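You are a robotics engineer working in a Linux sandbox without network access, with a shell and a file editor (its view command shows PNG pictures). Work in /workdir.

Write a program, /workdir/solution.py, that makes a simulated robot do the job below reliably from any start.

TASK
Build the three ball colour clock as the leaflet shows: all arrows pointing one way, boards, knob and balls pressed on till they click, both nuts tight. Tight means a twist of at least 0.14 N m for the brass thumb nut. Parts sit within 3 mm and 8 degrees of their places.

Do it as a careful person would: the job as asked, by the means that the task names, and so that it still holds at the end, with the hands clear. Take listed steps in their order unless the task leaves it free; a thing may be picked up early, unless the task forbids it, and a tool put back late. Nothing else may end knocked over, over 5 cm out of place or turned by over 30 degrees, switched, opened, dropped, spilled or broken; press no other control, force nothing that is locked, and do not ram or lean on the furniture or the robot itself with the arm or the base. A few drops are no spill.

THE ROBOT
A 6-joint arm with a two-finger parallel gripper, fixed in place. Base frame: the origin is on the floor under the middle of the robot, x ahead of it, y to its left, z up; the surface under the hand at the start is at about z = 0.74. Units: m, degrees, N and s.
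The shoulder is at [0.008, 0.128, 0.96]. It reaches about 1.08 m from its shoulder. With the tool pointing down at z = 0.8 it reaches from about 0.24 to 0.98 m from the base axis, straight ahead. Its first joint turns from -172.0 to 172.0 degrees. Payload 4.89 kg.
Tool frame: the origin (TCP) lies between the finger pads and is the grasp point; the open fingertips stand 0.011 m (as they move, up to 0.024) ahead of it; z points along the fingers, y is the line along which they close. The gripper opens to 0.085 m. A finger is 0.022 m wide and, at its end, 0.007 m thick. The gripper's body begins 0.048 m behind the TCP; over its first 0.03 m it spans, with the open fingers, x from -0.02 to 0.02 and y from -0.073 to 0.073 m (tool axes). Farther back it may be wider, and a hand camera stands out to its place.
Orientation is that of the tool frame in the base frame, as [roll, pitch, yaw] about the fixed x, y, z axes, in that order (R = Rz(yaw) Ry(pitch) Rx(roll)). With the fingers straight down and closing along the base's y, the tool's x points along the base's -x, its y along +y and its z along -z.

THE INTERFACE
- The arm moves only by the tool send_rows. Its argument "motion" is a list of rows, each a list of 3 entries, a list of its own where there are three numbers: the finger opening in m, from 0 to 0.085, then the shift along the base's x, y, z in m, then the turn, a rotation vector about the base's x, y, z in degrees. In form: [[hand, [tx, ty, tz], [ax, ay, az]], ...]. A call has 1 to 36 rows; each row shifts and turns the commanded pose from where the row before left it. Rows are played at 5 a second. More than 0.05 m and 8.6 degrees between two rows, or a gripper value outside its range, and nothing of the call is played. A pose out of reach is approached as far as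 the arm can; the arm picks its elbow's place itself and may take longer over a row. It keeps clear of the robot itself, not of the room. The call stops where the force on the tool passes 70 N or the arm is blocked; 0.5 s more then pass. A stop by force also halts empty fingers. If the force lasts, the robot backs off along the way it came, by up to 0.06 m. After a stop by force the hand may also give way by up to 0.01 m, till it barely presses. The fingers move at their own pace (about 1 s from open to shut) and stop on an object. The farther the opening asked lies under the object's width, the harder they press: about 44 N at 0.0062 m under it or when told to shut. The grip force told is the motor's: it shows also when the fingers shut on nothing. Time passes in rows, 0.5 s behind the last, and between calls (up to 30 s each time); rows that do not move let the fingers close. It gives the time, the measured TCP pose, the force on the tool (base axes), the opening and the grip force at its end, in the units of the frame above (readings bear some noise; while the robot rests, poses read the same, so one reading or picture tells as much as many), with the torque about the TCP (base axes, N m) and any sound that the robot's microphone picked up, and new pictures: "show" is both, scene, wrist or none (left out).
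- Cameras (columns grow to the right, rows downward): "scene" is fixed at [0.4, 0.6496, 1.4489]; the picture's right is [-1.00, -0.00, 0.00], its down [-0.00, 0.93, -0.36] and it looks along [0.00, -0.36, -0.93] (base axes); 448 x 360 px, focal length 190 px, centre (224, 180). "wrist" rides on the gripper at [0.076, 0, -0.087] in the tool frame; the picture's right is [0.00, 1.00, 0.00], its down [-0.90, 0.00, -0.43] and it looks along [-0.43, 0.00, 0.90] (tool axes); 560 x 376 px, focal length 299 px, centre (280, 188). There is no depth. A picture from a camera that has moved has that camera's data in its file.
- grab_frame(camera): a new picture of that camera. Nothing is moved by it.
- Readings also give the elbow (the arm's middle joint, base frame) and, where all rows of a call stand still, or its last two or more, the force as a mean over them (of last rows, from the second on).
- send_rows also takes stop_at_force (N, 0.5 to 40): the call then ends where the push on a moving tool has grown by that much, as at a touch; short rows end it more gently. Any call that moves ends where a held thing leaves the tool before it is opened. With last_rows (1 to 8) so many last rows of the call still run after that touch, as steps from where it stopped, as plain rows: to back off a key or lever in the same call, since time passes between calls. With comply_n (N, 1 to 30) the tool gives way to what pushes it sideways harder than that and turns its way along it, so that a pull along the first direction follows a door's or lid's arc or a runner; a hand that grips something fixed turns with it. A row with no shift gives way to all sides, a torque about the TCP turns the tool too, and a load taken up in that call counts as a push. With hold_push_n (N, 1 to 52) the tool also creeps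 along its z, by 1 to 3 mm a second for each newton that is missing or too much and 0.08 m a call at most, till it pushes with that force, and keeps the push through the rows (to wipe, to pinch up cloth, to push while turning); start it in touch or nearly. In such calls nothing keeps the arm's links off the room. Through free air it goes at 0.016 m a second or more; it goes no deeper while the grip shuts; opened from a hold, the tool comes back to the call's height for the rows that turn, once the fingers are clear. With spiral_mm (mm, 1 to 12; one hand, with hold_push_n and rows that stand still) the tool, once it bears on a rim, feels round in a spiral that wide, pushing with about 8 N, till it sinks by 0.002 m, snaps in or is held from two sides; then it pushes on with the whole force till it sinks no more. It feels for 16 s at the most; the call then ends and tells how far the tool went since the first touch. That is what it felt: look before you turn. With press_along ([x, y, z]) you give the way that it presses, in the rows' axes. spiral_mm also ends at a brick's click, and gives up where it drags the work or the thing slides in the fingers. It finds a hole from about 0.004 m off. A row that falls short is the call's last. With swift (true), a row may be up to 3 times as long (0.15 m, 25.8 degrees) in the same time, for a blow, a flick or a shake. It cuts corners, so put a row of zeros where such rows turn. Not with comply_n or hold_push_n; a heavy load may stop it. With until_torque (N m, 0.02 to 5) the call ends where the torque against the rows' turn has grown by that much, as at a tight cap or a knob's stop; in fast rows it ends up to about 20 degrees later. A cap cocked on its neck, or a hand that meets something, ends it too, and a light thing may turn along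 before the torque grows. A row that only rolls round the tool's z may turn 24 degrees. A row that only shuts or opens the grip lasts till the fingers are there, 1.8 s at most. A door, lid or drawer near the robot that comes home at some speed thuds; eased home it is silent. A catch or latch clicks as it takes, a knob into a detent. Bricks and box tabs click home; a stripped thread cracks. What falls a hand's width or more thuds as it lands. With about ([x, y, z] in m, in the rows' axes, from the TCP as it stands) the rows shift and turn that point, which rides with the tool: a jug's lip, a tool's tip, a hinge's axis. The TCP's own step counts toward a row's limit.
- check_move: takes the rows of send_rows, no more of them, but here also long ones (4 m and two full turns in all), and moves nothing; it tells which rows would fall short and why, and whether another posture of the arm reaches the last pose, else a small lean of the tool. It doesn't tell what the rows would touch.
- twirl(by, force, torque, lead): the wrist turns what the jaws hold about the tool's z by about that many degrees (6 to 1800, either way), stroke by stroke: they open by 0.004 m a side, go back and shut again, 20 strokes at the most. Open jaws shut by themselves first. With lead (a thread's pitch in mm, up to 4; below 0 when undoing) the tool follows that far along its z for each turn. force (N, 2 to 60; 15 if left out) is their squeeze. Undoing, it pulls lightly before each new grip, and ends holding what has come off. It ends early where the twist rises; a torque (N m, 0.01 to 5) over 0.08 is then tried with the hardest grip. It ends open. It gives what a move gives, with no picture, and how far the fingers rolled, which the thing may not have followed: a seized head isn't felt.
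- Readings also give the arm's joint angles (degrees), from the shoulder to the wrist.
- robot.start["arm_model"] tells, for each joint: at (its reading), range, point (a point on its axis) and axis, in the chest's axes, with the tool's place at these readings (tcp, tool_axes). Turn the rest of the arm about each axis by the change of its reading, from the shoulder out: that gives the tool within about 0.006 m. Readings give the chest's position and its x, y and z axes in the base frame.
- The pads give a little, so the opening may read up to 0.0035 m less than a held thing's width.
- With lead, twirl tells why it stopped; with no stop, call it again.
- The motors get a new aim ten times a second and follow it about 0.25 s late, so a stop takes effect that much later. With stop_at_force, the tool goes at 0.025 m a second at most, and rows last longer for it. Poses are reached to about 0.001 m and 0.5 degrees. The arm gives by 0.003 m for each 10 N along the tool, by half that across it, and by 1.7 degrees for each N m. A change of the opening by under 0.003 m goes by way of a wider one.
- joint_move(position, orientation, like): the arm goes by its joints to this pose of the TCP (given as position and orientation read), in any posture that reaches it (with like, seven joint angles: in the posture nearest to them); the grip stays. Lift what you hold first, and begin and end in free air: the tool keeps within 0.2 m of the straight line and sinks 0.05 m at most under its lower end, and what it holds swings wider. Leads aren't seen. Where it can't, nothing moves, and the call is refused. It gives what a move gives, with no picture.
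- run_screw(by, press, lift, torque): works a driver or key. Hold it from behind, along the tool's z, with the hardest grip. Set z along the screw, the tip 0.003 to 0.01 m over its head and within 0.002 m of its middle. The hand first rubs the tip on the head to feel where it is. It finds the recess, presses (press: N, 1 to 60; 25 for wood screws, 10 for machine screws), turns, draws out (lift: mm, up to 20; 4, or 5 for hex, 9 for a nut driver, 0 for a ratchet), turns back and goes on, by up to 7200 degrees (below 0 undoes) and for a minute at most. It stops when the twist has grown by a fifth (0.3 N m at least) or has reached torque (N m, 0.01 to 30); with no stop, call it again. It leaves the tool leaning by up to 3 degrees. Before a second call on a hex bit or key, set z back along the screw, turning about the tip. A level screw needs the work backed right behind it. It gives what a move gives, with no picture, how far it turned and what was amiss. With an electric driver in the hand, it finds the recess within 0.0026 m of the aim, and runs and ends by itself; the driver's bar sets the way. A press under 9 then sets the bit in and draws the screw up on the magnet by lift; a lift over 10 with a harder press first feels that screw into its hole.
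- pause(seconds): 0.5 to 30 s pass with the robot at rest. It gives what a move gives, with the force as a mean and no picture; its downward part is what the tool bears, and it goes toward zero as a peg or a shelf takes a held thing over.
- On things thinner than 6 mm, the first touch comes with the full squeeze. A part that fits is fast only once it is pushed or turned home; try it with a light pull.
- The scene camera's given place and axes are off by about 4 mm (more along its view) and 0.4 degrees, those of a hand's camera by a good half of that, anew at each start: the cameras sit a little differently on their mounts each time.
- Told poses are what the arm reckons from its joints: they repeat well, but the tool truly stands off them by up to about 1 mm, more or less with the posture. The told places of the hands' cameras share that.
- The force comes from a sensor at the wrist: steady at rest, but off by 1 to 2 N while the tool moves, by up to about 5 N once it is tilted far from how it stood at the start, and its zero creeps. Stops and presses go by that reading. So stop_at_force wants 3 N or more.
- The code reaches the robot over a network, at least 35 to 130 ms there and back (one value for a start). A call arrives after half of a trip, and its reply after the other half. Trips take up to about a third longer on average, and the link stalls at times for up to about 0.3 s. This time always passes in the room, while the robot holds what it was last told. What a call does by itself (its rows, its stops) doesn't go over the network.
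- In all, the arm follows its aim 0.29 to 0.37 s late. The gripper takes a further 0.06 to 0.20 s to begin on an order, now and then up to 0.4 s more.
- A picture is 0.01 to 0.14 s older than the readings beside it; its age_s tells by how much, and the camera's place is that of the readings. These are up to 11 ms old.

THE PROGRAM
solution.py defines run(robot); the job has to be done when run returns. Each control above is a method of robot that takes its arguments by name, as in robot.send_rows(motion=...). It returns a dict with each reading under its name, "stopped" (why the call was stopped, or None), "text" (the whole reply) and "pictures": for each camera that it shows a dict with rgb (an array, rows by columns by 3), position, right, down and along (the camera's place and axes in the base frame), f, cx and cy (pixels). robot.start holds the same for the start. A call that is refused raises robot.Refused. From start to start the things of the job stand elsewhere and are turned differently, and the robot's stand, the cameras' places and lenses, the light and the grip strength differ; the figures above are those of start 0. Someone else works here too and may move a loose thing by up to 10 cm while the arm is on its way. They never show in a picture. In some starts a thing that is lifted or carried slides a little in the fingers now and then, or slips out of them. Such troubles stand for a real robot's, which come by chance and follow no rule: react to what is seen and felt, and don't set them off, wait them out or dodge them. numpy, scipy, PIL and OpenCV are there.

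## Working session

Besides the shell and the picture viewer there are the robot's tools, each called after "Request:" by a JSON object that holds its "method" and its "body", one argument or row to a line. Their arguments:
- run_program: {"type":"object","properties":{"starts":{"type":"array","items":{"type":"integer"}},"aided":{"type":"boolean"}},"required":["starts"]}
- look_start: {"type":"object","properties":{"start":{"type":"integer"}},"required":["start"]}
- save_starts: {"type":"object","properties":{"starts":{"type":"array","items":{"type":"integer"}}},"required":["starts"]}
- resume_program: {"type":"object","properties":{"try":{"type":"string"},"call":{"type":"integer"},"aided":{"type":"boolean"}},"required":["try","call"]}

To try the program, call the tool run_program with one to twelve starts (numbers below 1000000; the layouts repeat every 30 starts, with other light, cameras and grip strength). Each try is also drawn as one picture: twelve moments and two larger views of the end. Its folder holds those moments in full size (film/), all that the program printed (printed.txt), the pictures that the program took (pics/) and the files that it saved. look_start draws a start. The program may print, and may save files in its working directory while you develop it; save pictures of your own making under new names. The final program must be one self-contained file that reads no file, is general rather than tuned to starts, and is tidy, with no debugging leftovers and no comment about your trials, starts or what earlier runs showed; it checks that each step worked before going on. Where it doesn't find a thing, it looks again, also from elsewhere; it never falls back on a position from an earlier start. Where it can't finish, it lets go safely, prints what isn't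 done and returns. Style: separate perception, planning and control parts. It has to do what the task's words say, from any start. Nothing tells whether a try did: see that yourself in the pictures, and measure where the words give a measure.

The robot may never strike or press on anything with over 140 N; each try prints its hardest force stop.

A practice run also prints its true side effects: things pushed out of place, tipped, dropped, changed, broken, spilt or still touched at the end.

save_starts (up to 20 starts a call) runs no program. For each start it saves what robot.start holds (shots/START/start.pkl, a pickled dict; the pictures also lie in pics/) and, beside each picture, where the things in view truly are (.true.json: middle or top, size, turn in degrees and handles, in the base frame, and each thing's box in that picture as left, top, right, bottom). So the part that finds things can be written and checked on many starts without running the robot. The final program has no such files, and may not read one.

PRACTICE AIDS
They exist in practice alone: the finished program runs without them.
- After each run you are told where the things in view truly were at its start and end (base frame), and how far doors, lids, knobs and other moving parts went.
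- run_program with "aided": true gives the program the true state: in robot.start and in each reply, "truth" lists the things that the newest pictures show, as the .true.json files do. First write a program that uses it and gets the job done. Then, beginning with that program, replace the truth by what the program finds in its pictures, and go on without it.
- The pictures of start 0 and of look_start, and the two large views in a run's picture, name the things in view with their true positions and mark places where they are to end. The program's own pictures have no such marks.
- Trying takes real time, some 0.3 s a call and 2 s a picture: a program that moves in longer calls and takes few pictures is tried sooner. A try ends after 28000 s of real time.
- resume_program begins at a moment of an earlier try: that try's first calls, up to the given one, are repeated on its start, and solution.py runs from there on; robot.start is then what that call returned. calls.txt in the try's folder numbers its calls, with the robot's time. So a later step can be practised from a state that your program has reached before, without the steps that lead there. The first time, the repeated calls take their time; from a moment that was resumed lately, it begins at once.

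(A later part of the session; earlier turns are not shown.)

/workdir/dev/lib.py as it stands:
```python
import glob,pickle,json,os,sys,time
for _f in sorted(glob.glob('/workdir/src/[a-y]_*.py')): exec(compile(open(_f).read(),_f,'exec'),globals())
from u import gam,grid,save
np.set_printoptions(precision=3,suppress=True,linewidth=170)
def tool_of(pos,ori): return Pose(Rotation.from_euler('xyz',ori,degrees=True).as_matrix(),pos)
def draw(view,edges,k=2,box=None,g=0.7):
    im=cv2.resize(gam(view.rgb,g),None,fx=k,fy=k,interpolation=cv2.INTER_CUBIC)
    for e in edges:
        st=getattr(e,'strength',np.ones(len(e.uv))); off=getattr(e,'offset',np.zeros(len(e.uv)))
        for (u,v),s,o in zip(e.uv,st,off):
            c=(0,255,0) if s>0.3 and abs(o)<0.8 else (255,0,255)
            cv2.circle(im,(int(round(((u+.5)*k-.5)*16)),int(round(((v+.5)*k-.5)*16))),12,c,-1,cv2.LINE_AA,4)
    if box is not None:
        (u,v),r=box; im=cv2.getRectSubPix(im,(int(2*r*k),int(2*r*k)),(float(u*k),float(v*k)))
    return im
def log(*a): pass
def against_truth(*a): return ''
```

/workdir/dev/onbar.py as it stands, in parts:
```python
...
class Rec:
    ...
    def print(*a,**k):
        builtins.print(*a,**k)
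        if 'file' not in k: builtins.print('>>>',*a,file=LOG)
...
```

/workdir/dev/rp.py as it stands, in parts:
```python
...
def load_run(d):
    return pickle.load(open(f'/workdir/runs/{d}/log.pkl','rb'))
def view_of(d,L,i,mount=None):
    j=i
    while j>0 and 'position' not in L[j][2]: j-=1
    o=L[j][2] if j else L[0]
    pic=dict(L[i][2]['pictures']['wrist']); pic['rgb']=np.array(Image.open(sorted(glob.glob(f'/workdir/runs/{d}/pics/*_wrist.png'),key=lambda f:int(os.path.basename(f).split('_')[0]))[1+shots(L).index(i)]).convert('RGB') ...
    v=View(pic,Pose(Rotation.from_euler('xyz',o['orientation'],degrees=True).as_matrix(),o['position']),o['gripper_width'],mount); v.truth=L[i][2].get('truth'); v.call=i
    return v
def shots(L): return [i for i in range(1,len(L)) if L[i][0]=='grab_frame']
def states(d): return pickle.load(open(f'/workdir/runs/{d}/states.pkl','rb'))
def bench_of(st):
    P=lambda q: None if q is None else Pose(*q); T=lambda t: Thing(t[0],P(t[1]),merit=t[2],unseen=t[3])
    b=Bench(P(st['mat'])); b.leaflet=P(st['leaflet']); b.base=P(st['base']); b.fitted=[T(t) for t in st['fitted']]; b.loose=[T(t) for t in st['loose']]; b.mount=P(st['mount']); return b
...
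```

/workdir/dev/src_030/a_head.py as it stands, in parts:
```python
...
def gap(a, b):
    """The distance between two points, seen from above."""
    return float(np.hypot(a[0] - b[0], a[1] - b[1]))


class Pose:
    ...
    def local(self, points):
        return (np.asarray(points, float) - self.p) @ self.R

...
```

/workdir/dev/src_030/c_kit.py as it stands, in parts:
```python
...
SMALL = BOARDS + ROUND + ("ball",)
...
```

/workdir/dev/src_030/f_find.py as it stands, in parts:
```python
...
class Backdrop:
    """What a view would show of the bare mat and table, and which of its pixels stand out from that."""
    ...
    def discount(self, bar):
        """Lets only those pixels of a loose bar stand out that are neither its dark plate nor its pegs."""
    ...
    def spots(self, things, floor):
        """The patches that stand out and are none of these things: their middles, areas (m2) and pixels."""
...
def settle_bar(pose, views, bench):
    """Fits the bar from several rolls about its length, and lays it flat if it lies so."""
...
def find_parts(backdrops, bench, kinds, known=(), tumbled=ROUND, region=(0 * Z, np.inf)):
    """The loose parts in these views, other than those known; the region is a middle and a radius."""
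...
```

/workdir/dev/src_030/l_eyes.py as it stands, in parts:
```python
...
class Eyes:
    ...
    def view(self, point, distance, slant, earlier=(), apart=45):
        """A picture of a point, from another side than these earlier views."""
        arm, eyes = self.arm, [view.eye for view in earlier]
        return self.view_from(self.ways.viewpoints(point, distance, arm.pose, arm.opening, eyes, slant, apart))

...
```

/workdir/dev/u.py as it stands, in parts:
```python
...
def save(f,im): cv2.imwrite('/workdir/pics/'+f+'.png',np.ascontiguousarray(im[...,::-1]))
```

Request:
{"method": "run_program", "body": {
  "starts": [203,190,197,185],
  "aided": true
}}

```text
start 203: the program crashed; ended at 465 s after 187 calls; force stops 0; side effects: none; picture: runs/035_start203/film.png
truly, at the start (base frame, m): clock kit base middle [0.484, 0.573, 0.769], turned 134.0 degrees; black ball bar middle [0.362, 0.515, 0.765], turned -45.0 degrees; blue controller board middle [0.248, 0.637, 0.76], turned -117.0 degrees; red timekeeper board middle [0.279, 0.863, 0.754], turned 137.0 degrees; green lamp board middle [0.134, 0.821, 0.747], turned -7.0 degrees; green lamp board middle [0.472, 0.735, 0.752], turned 80.0 degrees; green lamp board middle [0.25, 0.534, 0.752], turned -46.0 degrees; orange setting knob middle [0.472, 0.438, 0.755], turned -129.0 degrees; brass thumb nut middle [0.361, 0.418, 0.748], turned -100.0 degrees; brass thumb nut middle [0.644, 0.559, 0.749], turned 47.0 degrees; white diffuser ball middle [0.54, 0.371, 0.768], turned -112.0 degrees; white diffuser ball middle [0.769, 0.534, 0.76], turned -161.0 degrees; white diffuser ball middle [0.398, 0.709, 0.768], turned -38.0 degrees
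truly, at the end (base frame, m): clock kit base middle [0.484, 0.573, 0.769], turned 134.0 degrees; black ball bar middle [0.362, 0.515, 0.765], turned -45.0 degrees; blue controller board middle [0.248, 0.637, 0.76], turned -117.0 degrees; red timekeeper board middle [0.414, 0.466, 0.77], turned 137.0 degrees; green lamp board middle [0.134, 0.821, 0.747], turned -7.0 degrees; green lamp board middle [0.472, 0.735, 0.752], turned 80.0 degrees; green lamp board middle [0.25, 0.534, 0.752], turned -46.0 degrees; orange setting knob middle [0.472, 0.438, 0.755], turned -129.0 degrees; brass thumb nut middle [0.644, 0.559, 0.749], turned 47.0 degrees; white diffuser ball middle [0.54, 0.371, 0.768], turned -112.0 degrees; white diffuser ball middle [0.769, 0.534, 0.76], turned -161.0 degrees; white diffuser ball middle [0.398, 0.709, 0.768], turned -38.0 degrees; colour clock leaflet middle [0.639, 0.785, 0.873], turned -45.0 degrees; grey project board middle [0.42, 0.573, 0.749], turned -45.0 degrees
red board: the part slipped out of the fingers
red board: no red is to be found
red board: no red is to be found
red board: no red is to be found
left ['red board', 'blue board', 'knob', 'left spacer', 'right spacer']
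Not done: red board, blue board, knob, left spacer, right spacer
cpu 167 calls 187
Traceback (most recent call last):
  File "solution.py", line 2474, in run
    raise RuntimeError('end of the partial practice test')
RuntimeError: end of the partial practice test

start 190: the program crashed; ended at 1004 s after 425 calls; force stops 0; side effects: none; picture: runs/035_start190/film.png
truly, at the start (base frame, m): clock kit base middle [0.385, 0.467, 0.769], turned -45.0 degrees; black ball bar middle [0.291, 0.332, 0.762], turned -77.0 degrees; blue controller board middle [0.186, 0.573, 0.76], turned -14.0 degrees; red timekeeper board middle [0.221, 0.753, 0.75], turned 2.0 degrees; green lamp board middle [0.225, 0.511, 0.755], turned -128.0 degrees; green lamp board middle [0.302, 0.713, 0.747], turned -136.0 degrees; green lamp board middle [0.014, 0.657, 0.747], turned -25.0 degrees; orange setting knob middle [0.478, 0.542, 0.747], turned -98.0 degrees; brass thumb nut middle [0.627, 0.337, 0.755], turned 87.0 degrees; brass thumb nut middle [0.524, 0.194, 0.755], turned -137.0 degrees; white diffuser ball middle [0.577, 0.387, 0.768], turned -164.0 degrees; white diffuser ball middle [0.701, 0.179, 0.76], turned -102.0 degrees; white diffuser ball middle [0.35, 0.175, 0.76], turned 43.0 degrees; grey project board middle [0.349, 0.431, 0.749], turned -45.0 degrees
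truly, at the end (base frame, m): clock kit base middle [0.385, 0.466, 0.769], turned -45.0 degrees; black ball bar middle [0.29, 0.332, 0.762], turned -77.0 degrees; cream spacer middle [0.474, 0.42, 0.767], turned 175.0 degrees; blue controller board middle [0.337, 0.469, 0.77], turned -45.0 degrees; red timekeeper board middle [0.404, 0.401, 0.764], turned -45.0 degrees; green lamp board middle [0.225, 0.511, 0.755], turned -128.0 degrees; green lamp board middle [0.302, 0.713, 0.747], turned -136.0 degrees; green lamp board middle [0.014, 0.657, 0.747], turned -25.0 degrees; orange setting knob middle [0.351, 0.454, 0.78], turned -92.0 degrees; brass thumb nut middle [0.627, 0.337, 0.755], turned 87.0 degrees; brass thumb nut middle [0.524, 0.194, 0.755], turned -137.0 degrees; white diffuser ball middle [0.577, 0.387, 0.768], turned -164.0 degrees; white diffuser ball middle [0.701, 0.179, 0.76], turned -102.0 degrees; white diffuser ball middle [0.35, 0.175, 0.76], turned 43.0 degrees; grey project board middle [0.349, 0.431, 0.749], turned -45.0 degrees; colour clock leaflet middle [0.516, 0.721, 0.873], turned -53.0 degrees
red board: the part slipped out of the fingers
knob: the part slipped out of the fingers
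right spacer: the part slipped out of the fingers
left []
The clock is built.
cpu 200 calls 425
Traceback (most recent call last):
  File "solution.py", line 2474, in run
    raise RuntimeError('end of the partial practice test')
RuntimeError: end of the partial practice test

start 197: the program crashed; ended at 739 s after 334 calls; force stops 0; side effects: none; picture: runs/035_start197/film.png
truly, at the start (base frame, m): clock kit base middle [0.455, 0.467, 0.769], turned -45.0 degrees; black ball bar middle [0.192, 0.605, 0.755], turned -44.0 degrees; cream spacer middle [0.095, 0.54, 0.749], turned 78.0 degrees; cream spacer middle [0.263, 0.628, 0.757], turned -157.0 degrees; blue controller board middle [0.38, 0.64, 0.76], turned -132.0 degrees; red timekeeper board middle [0.264, 0.404, 0.754], turned -8.0 degrees; green lamp board middle [0.151, 0.494, 0.753], turned -8.0 degrees; green lamp board middle [0.213, 0.753, 0.747], turned 18.0 degrees; orange setting knob middle [0.295, 0.766, 0.747], turned -86.0 degrees; white diffuser ball middle [0.612, 0.41, 0.768], turned -69.0 degrees; white diffuser ball middle [0.664, 0.279, 0.768], turned -118.0 degrees; white diffuser ball middle [0.496, 0.231, 0.768], turned -115.0 degrees
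truly, at the end (base frame, m): clock kit base middle [0.455, 0.467, 0.769], turned -45.0 degrees; black ball bar middle [0.192, 0.605, 0.755], turned -44.0 degrees; cream spacer middle [0.545, 0.42, 0.767], turned -82.0 degrees; blue controller board middle [0.408, 0.469, 0.77], turned -45.0 degrees; red timekeeper board middle [0.475, 0.402, 0.764], turned -45.0 degrees; orange setting knob middle [0.422, 0.455, 0.78], turned 160.0 degrees; white diffuser ball middle [0.612, 0.41, 0.768], turned -69.0 degrees; white diffuser ball middle [0.664, 0.279, 0.768], turned -118.0 degrees; white diffuser ball middle [0.496, 0.231, 0.768], turned -115.0 degrees; grey project board middle [0.42, 0.431, 0.749], turned -45.0 degrees; colour clock leaflet middle [0.552, 0.738, 0.873], turned -38.0 degrees
red board: the part slipped out of the fingers
knob: the part slipped out of the fingers
right spacer: the part slipped out of the fingers
left []
The clock is built.
cpu 99 calls 334
Traceback (most recent call last):
  File "solution.py", line 2474, in run
    raise RuntimeError('end of the partial practice test')
RuntimeError: end of the partial practice test

start 185: the program crashed; ended at 831 s after 396 calls; force stops 0; side effects: none; picture: runs/035_start185/film.png
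truly, at the start (base frame, m): clock kit base middle [0.42, 0.431, 0.769], turned -45.0 degrees; black ball bar middle [0.327, 0.338, 0.765], turned -45.0 degrees; cream spacer middle [0.261, 0.479, 0.757], turned 90.0 degrees; cream spacer middle [0.16, 0.553, 0.757], turned -45.0 degrees; blue controller board middle [0.296, 0.558, 0.76], turned -90.0 degrees; red timekeeper board middle [0.198, 0.356, 0.746], turned -98.0 degrees; green lamp board middle [0.281, 0.274, 0.747], turned -130.0 degrees; green lamp board middle [0.135, 0.675, 0.747], turned 82.0 degrees; green lamp board middle [0.122, 0.446, 0.752], turned -65.0 degrees; orange setting knob middle [0.194, 0.537, 0.755], turned 172.0 degrees; brass thumb nut middle [0.595, 0.076, 0.747], turned 59.0 degrees; brass thumb nut middle [0.715, 0.283, 0.747], turned -177.0 degrees; white diffuser ball middle [0.563, 0.126, 0.768], turned -130.0 degrees; white diffuser ball middle [0.605, 0.205, 0.768], turned 86.0 degrees; white diffuser ball middle [0.519, 0.233, 0.768], turned -166.0 degrees; grey project board middle [0.385, 0.396, 0.749], turned -45.0 degrees
truly, at the end (base frame, m): clock kit base middle [0.42, 0.431, 0.769], turned -45.0 degrees; black ball bar middle [0.327, 0.338, 0.765], turned -45.0 degrees; cream spacer middle [0.509, 0.385, 0.767], turned -55.0 degrees; cream spacer middle [0.373, 0.52, 0.767], turned 135.0 degrees; blue controller board middle [0.373, 0.433, 0.77], turned -45.0 degrees; red timekeeper board middle [0.44, 0.366, 0.764], turned -45.0 degrees; green lamp board middle [0.281, 0.274, 0.747], turned -130.0 degrees; green lamp board middle [0.135, 0.675, 0.747], turned 82.0 degrees; green lamp board middle [0.122, 0.446, 0.752], turned -65.0 degrees; orange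 setting knob middle [0.387, 0.419, 0.78], turned -159.0 degrees; white diffuser ball middle [0.563, 0.126, 0.768], turned -130.0 degrees; white diffuser ball middle [0.605, 0.205, 0.768], turned 86.0 degrees; white diffuser ball middle [0.519, 0.233, 0.768], turned -166.0 degrees; grey project board middle [0.385, 0.396, 0.749], turned -45.0 degrees; colour clock leaflet middle [0.562, 0.641, 0.873], turned -33.0 degrees
red board: the part slipped out of the fingers
knob: the part slipped out of the fingers
right spacer: the part is no longer there
right spacer: the part slipped out of the fingers
left []
The clock is built.
cpu 116 calls 396
Traceback (most recent call last):
  File "solution.py", line 2474, in run
    raise RuntimeError('end of the partial practice test')
RuntimeError: end of the partial practice test
```

```bash
cd /workdir; cp dev/sol_033.py solution.py; for s in 203 190 197 185; do echo == $s; grep -E "DROP|>>>|on bar|measured" runs/033_start$s/log.txt | sed 's/np.float64//g' | cut -c1-330; done
```

```text
== 203
== 190
== 197
== 185grep: runs/033_start203/log.txt: No such file or directory
grep: runs/033_start190/log.txt: No such file or directory
grep: runs/033_start197/log.txt: No such file or directory
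grep: runs/033_start185/log.txt: No such file or directory
```

```bash
cd /workdir; for s in 203 190 197 185; do echo == $s; grep -E "DROP|>>>|on bar" runs/035_start$s/log.txt | sed 's/np.float64//g' | cut -c1-60,200-420 | head -14; done; echo; grep -A40 "DROP" runs/035_start203/log.txt | sed 's/np.float64//g' | cut -c1-330 | head -34
cd dev; export OMP_NUM_THREADS=1; cat > q8.py <<'E'
from rp import *
d='035_start203'; L=load_run(d); b=bench_of(states(d)[-1])
bar=[t for t in b.loose if t.kind=='bar'][0]
vs=[]
for i in shots(L):
    e=np.array(L[i][2]['pictures']['wrist']['position'])
    if i>50 and abs(np.linalg.norm(e-bar.middle)-0.26)<0.008: vs.append(view_of(d,L,i,b.mount))
vs=vs[:3]; print([v.call for v in vs])
bar.pose=settle_bar(bar.pose,vs,b).pose
bs=[Backdrop(v,b) for v in vs]
for k in bs: k.discount(bar)
others=[t for t in b.loose if t is not bar]
print([(t.kind,round(t.merit,2),b.mat.local(t.middle).round(3)) for t in others if gap(t.middle,bar.middle)<0.15])
for k in bs: print([(b.mat.local(s[0]).round(3),round(s[1]*1e6)) for s in k.spots(others,b.table)])
f=find_parts(bs,b,['red'],others,SMALL,(bar.middle,0.12))
print([(t.kind,round(t.merit,2),round(t.pose.tilt),b.mat.local(t.middle).round(3)) for t in f], b.mat.local(np.array([0.414,0.466,0.77])))
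row=[]
for k in bs:
    im=k.view.rgb.astype(np.uint8).copy(); im[k.odd&~(cv2.erode(k.odd.astype(np.uint8),None)>0)]=(255,0,255); row.append(im)
Image.fromarray(np.hstack(row)).save('/workdir/pics/a.png')
E
rm -f ../pics/a.png; python3 q8.py
```

```text
== 203
  DROP on bar [70.61  0.75 21.48]
>>> red board: the part slipped out of the fingers
on bar [('bar', 0.54, 1), ('ball', 0.49, 0), ('ball', 0.56,  ('spacer', 0.75, 0), ('spacer', 0.8, 0), ('green', 0.59, 6), ('red', 0.35, 11), ('red', 0.31, 94)]
>>> red board: no red is to be found
on bar [('bar', 0.57, 0), ('ball', 0.51, 0), ('ball', 0.56,  ('spacer', 0.74, 0), ('spacer', 0.77, 0), ('green', 0.6, 6), ('red', 0.35, 11)]
>>> red board: no red is to be found
on bar [('bar', 0.58, 1), ('ball', 0.49, 0), ('ball', 0.55,  ('spacer', 0.75, 0), ('spacer', 0.77, 0), ('green', 0.6, 6), ('red', 0.36, 3)]
>>> red board: no red is to be found
>>> left ['red board', 'blue board', 'knob', 'left spacer', 
>>> Not done: red board, blue board, knob, left spacer, righ
>>> cpu 167 calls 187
== 190
  DROP on bar [70.99 -5.21 21.37]
>>> red board: the part slipped out of the fingers
on bar [('bar', 0.76, 17), ('ball', 0.62, 0), ('nut', 0.72, 'spacer', 0.69, 0), ('green', 0.68, 0), ('spacer', 0.72, 0), ('red', 0.66, 17)]
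  DROP on bar [-22.69  -5.32  23.06]
>>> knob: the part slipped out of the fingers
on bar [('bar', 0.78, 17), ('green', 0.71, 0), ('green', 0.8, ('green', 0.64, 0), ('knob', 0.79, 17)]
  DROP on bar [26.03 -6.42 24.83]
>>> right spacer: the part slipped out of the fingers
>>> left []
>>> The clock is built.
>>> cpu 200 calls 425
== 197
  DROP on bar [70.03  0.03 22.24]
>>> red board: the part slipped out of the fingers
on bar [('bar', 0.69, 0), ('nut', 0.83, 0), ('ball', 0.58, 0green', 0.74, 25), ('spacer', 0.61, 0), ('green', 0.69, 3), ('red', 0.67, 2)]
  DROP on bar [-24.03  -0.14  24.27]
>>> knob: the part slipped out of the fingers
on bar [('bar', 0.71, 0), ('green', 0.74, 0), ('spacer', 0.8, ('spacer', 0.66, 0), ('knob', 0.81, 2)]
  DROP on bar [23.9   0.53 25.44]
>>> right spacer: the part slipped out of the fingers
on bar [('bar', 0.69, 0), ('ball', 0.67, 0), ('ball', 0.6, 0
>>> left []
>>> The clock is built.
>>> cpu 99 calls 334
== 185
  DROP on bar [69.91 -0.95 23.04]
>>> red board: the part slipped out of the fingers
on bar [('bar', 0.67, 1), ('nut', 0.89, 0), ('ball', 0.71, 0'green', 0.74, 0), ('spacer', 0.71, 0), ('green', 0.63, 0), ('red', 0.81, 0)]
  DROP on bar [-23.74   0.85  23.63]
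>>> knob: the part slipped out of the fingers
on bar [('bar', 0.72, 0), ('green', 0.75, 0), ('spacer', 0.8), ('nut', 0.82, 0), ('knob', 0.85, 0)]
>>> right spacer: the part is no longer there
  DROP on bar [23.39 -0.03 25.29]
>>> right spacer: the part slipped out of the fingers
on bar [('bar', 0.68, 0), ('ball', 0.65, 0), ('nut', 0.89, 0]
>>> left []
>>> The clock is built.
>>> cpu 116 calls 396

  DROP on bar [70.61  0.75 21.48]
>>> red board: the part slipped out of the fingers
  base [ 0.14 -0.33  0.09 -0.01 -0.01 -0.06] 0.91 871
trace []
search [('bar', 0.58, 1), ('ball', 0.38, 0), ('ball', 0.63, 0), ('ball', 0.49, 0), ('green', 0.55, 21), ('knob', 0.84, 0), ('nut', 0.75, 21), ('nut', 0.73, 18), ('blue', 0.71, 0), ('green', 0.64, 0), ('spacer', 0.73, 0), ('spacer', 0.78, 0), ('green', 0.67, 32)]
red board t = 120.0 call 52
stock [('bar', 0.54, 0), ('ball', 0.49, 0), ('ball', 0.56, 0), ('nut', 0.71, 18), ('knob', 0.86, 0), ('nut', 0.77, 19), ('blue', 0.81, 0), ('ball', 0.5, 0), ('green', 0.57, 17), ('green', 0.58, 33), ('spacer', 0.75, 0), ('spacer', 0.8, 0), ('green', 0.59, 6)]
on bar [('bar', 0.54, 1), ('ball', 0.49, 0), ('ball', 0.56, 0), ('nut', 0.71, 18), ('knob', 0.86, 0), ('nut', 0.77, 19), ('blue', 0.81, 0), ('ball', 0.5, 0), ('green', 0.57, 17), ('green', 0.58, 33), ('spacer', 0.75, 0), ('spacer', 0.8, 0), ('green', 0.59, 6), ('red', 0.35, 11), ('red', 0.31, 94)]
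  inspect red -> red 0.38 tilt 2 T: [10.3 -9.1 -0.1] yaw 180 tilt 0
  inspect red -> red 0.36 tilt 1 T: [10.5 -9.2  0.3] yaw 180 tilt 0
  inspect red -> red 0.34 tilt 6 T: [10.3 -9.3 -0.4] yaw 180 tilt 0
search [('bar', 0.54, 1), ('ball', 0.49, 0), ('ball', 0.56, 0), ('nut', 0.71, 18), ('knob', 0.86, 0), ('nut', 0.77, 19), ('blue', 0.81, 0), ('ball', 0.5, 0), ('green', 0.57, 17), ('green', 0.58, 33), ('spacer', 0.75, 0), ('spacer', 0.8, 0), ('green', 0.59, 6)]
stock [('bar', 0.51, 12), ('blue', 0.71, 0), ('ball', 0.61, 0), ('green', 0.64, 0), ('spacer', 0.73, 0), ('spacer', 0.76, 0), ('green', 0.66, 32), ('green', 0.6, 22), ('knob', 0.85, 0), ('nut', 0.81, 21), ('nut', 0.82, 18), ('ball', 0.64, 0), ('ball', 0.35, 0)]
>>> red board: no red is to be found
red board t = 226.9 call 97
stock [('bar', 0.57, 0), ('ball', 0.51, 0), ('ball', 0.56, 0), ('nut', 0.71, 15), ('knob', 0.82, 0), ('nut', 0.73, 18), ('blue', 0.83, 0), ('ball', 0.5, 0), ('green', 0.59, 166), ('green', 0.6, 33), ('spacer', 0.74, 0), ('spacer', 0.77, 0), ('green', 0.6, 6)]
on bar [('bar', 0.57, 0), ('ball', 0.51, 0), ('ball', 0.56, 0), ('nut', 0.71, 15), ('knob', 0.82, 0), ('nut', 0.73, 18), ('blue', 0.83, 0), ('ball', 0.5, 0), ('green', 0.59, 166), ('green', 0.6, 33), ('spacer', 0.74, 0), ('spacer', 0.77, 0), ('green', 0.6, 6), ('red', 0.35, 11)]
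  inspect red -> red 0.37 tilt 0 T: [10.4 -8.8 -0.1] yaw 180 tilt 0
  inspect red -> red 0.35 tilt 0 T: [10.6 -9.  -0.1] yaw 180 tilt 0
  inspect red -> red 0.32 tilt 0 T: [10.7 -9.2  0. ] yaw 180 tilt 0
search [('bar', 0.57, 0), ('ball', 0.51, 0), ('ball', 0.56, 0), ('nut', 0.71, 15), ('knob', 0.82, 0), ('nut', 0.73, 18), ('blue', 0.83, 0), ('ball', 0.5, 0), ('green', 0.59, 166), ('green', 0.6, 33), ('spacer', 0.74, 0), ('spacer', 0.77, 0), ('green', 0.6, 6)]
stock [('bar', 0.51, 12), ('blue', 0.71, 0), ('ball', 0.62, 0), ('green', 0.63, 0), ('spacer', 0.73, 0), ('spacer', 0.76, 0), ('green', 0.66, 30), ('green', 0.66, 18), ('knob', 0.84, 0), ('nut', 0.81, 22), ('nut', 0.81, 18), ('ball', 0.65, 0), ('ball', 0.38, 0)]
>>> red board: no red is to be found
red board t = 343.9 call 142
stock [('bar', 0.58, 1), ('ball', 0.49, 0), ('ball', 0.55, 0), ('nut', 0.73, 17), ('knob', 0.85, 0), ('nut', 0.75, 19), ('blue', 0.83, 0), ('ball', 0.5, 0), ('green', 0.56, 18), ('green', 0.58, 32), ('spacer', 0.75, 0), ('spacer', 0.77, 0), ('green', 0.6, 6)]
on bar [('bar', 0.58, 1), ('ball', 0.49, 0), ('ball', 0.55, 0), ('nut', 0.73, 17), ('knob', 0.85, 0), ('nut', 0.75, 19), ('blue', 0.83, 0), ('ball', 0.5, 0), ('green', 0.56, 18), ('green', 0.58, 32), ('spacer', 0.75, 0), ('spacer', 0.77, 0), ('green', 0.6, 6), ('red', 0.36, 3)]
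  inspect red -> red 0.37 tilt 1 T: [10.5 -9.2  0.5] yaw 180 tilt 0
  inspect red -> red 0.36 tilt 1 T: [10.6 -9.3  0.5] yaw 180 tilt 0
  inspect red -> red 0.35 tilt 6 T: [10.4 -9.3 -0.3] yaw -180 tilt 0
search [('bar', 0.58, 1), ('ball', 0.49, 0), ('ball', 0.55, 0), ('nut', 0.73, 17), ('knob', 0.85, 0), ('nut', 0.75, 19), ('blue', 0.83, 0), ('ball', 0.5, 0), ('green', 0.56, 18), ('green', 0.58, 32), ('spacer', 0.75, 0), ('spacer', 0.77, 0), ('green', 0.6, 6)]
stock [('bar', 0.52, 7), ('blue', 0.73, 0), ('ball', 0.64, 0), ('green', 0.65, 0), ('spacer', 0.74, 0), ('spacer', 0.76, 0), ('green', 0.66, 31), ('green', 0.68, 19), ('knob', 0.86, 1), ('nut', 0.85, 20), ('nut', 0.81, 18), ('ball', 0.62, 0), ('ball', 0.38, 0)]
>>> red board: no red is to be found
>>> left ['red board', 'blue board', 'knob', 'left spacer', 'right spacer']
>>> Not done: red board, blue board, knob, left spacer, right spacer
[70, 72, 75]
[('green', np.float64(0.66), array([-0.093, -0.147,  0.009])), ('knob', np.float64(0.84), array([ 0.132, -0.059,  0.015])), ('nut', np.float64(0.81), array([ 0.068, -0.151,  0.008]))]
[(array([ 0.089, -0.088,  0.013]), 81)]
[(array([ 0.102, -0.086,  0.013]), 532), (array([-0.043, -0.058,  0.013]), 133), (array([-0.092, -0.059,  0.013]), 112)]
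[(array([ 0.144, -0.12 ,  0.013]), 2743), (array([ 0.084, -0.094,  0.013]), 224), (array([ 0.057, -0.094,  0.013]), 208)]
[('red', np.float64(0.35), 11, array([ 0.083, -0.08 ,  0.029])), ('red', np.float64(0.31), 94, array([ 0.069, -0.095,  0.022]))] [ 0.071 -0.08   0.03 ]
```

View /workdir/pics/a.png

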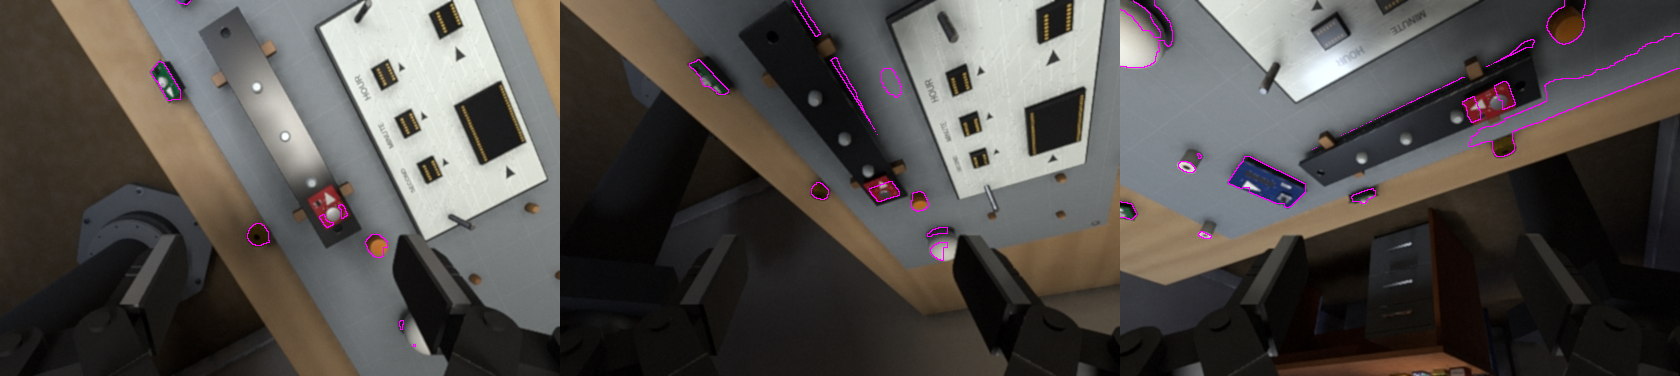

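```bash
cd /workdir; ls; ls dev; wc -l solution.py src/*; cmp solution.py dev/sol_033.py && echo same; cat mk.sh
```

```text
__pycache__
dev
lst.py
lst2.py
mk.sh
pics
runs
shots
solution.py
src
start0
arm0.py
base.py
cache0.pkl
cache1.pkl
cache10.pkl
cache14.pkl
cache15.pkl
cache16.pkl
cache19.pkl
cache2.pkl
cache22.pkl
cache29.pkl
cache3.pkl
cache4.pkl
cache7.pkl
cache9.pkl
cal10.pkl
cal15.pkl
cal26.pkl
chk.py
d1.py
data.py
dbg.py
drop.py
e1.py
e2.py
e3.py
e4.py
e5.py
e6.py
e7.py
e8.py
e9.py
ed.py
end028.py
end030.py
f_find_old.py
lg.sh
lib.py
m2.py
m3.py
m4.py
meas.py
o1.txt
o2.txt
onbar.py
p.py
p1.py
p10.py
p11.py
p12.py
p2.py
p3.py
p4.py
p5.py
p6.py
p7.py
p8.py
p9.py
q1.py
q2.py
q3.py
q4.py
q5.py
q6.py
q7.py
q8.py
rp.py
s1.py
s10.py
s11.py
s2.py
s3.py
s4.py
s5.py
s6.py
s7.py
s8.py
s9.py
sol_020.py
sol_021.py
sol_024.py
sol_028.py
sol_030.py
sol_033.py
sol_keep.py
src_020
src_021
src_024
src_028
src_029
src_030
t.py
t1.py
t2.py
t3.py
t4.py
t5.py
t6.py
t7.py
t8.py
t9.py
t_kin.py
u.py
v1.py
v2.py
v3.py
v4.py
ver.py
ver2.py
x.py
  2380 solution.py
   110 src/a_head.py
   224 src/b_shapes.py
    98 src/c_kit.py
   130 src/d_view.py
    68 src/e_fit.py
   506 src/f_find.py
   146 src/g_bench.py
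   162 src/h_kin.py
   230 src/i_grasp.py
    86 src/k_arm.py
   228 src/l_eyes.py
   243 src/m_hands.py
   176 src/n_job.py
  4787 total
same
#!/bin/sh
# sh mk.sh dbg -> development build with logs; sh mk.sh final -> clean build
if [ "$1" = final ]; then cat src/[a-y]_*.py | grep -v '#D$' > solution.py; else cat src/[a-y]_*.py dev/$1.py > solution.py; fi
python3 -m py_compile solution.py
```

```bash
cd /workdir; sh mk.sh final; python3 dev/chk.py; cmp solution.py dev/sol_033.py && echo same; ls runs | tail -20; df -h /workdir | tail -1
```

```text
undefined set()
unused ['_', 'run']
unknown attrs set()
long [] lines 2380
same
030_start204
031_start156
031_start165
031_start166
032_start191
032_start198
032_start200
032_start203
032_start205
032_start207
032_start210
032_start216
032_start223
032_start226
032_start231
032_start239
035_start185
035_start190
035_start197
035_start203
/dev/vda        252G  6.7G   75G   9% /
```

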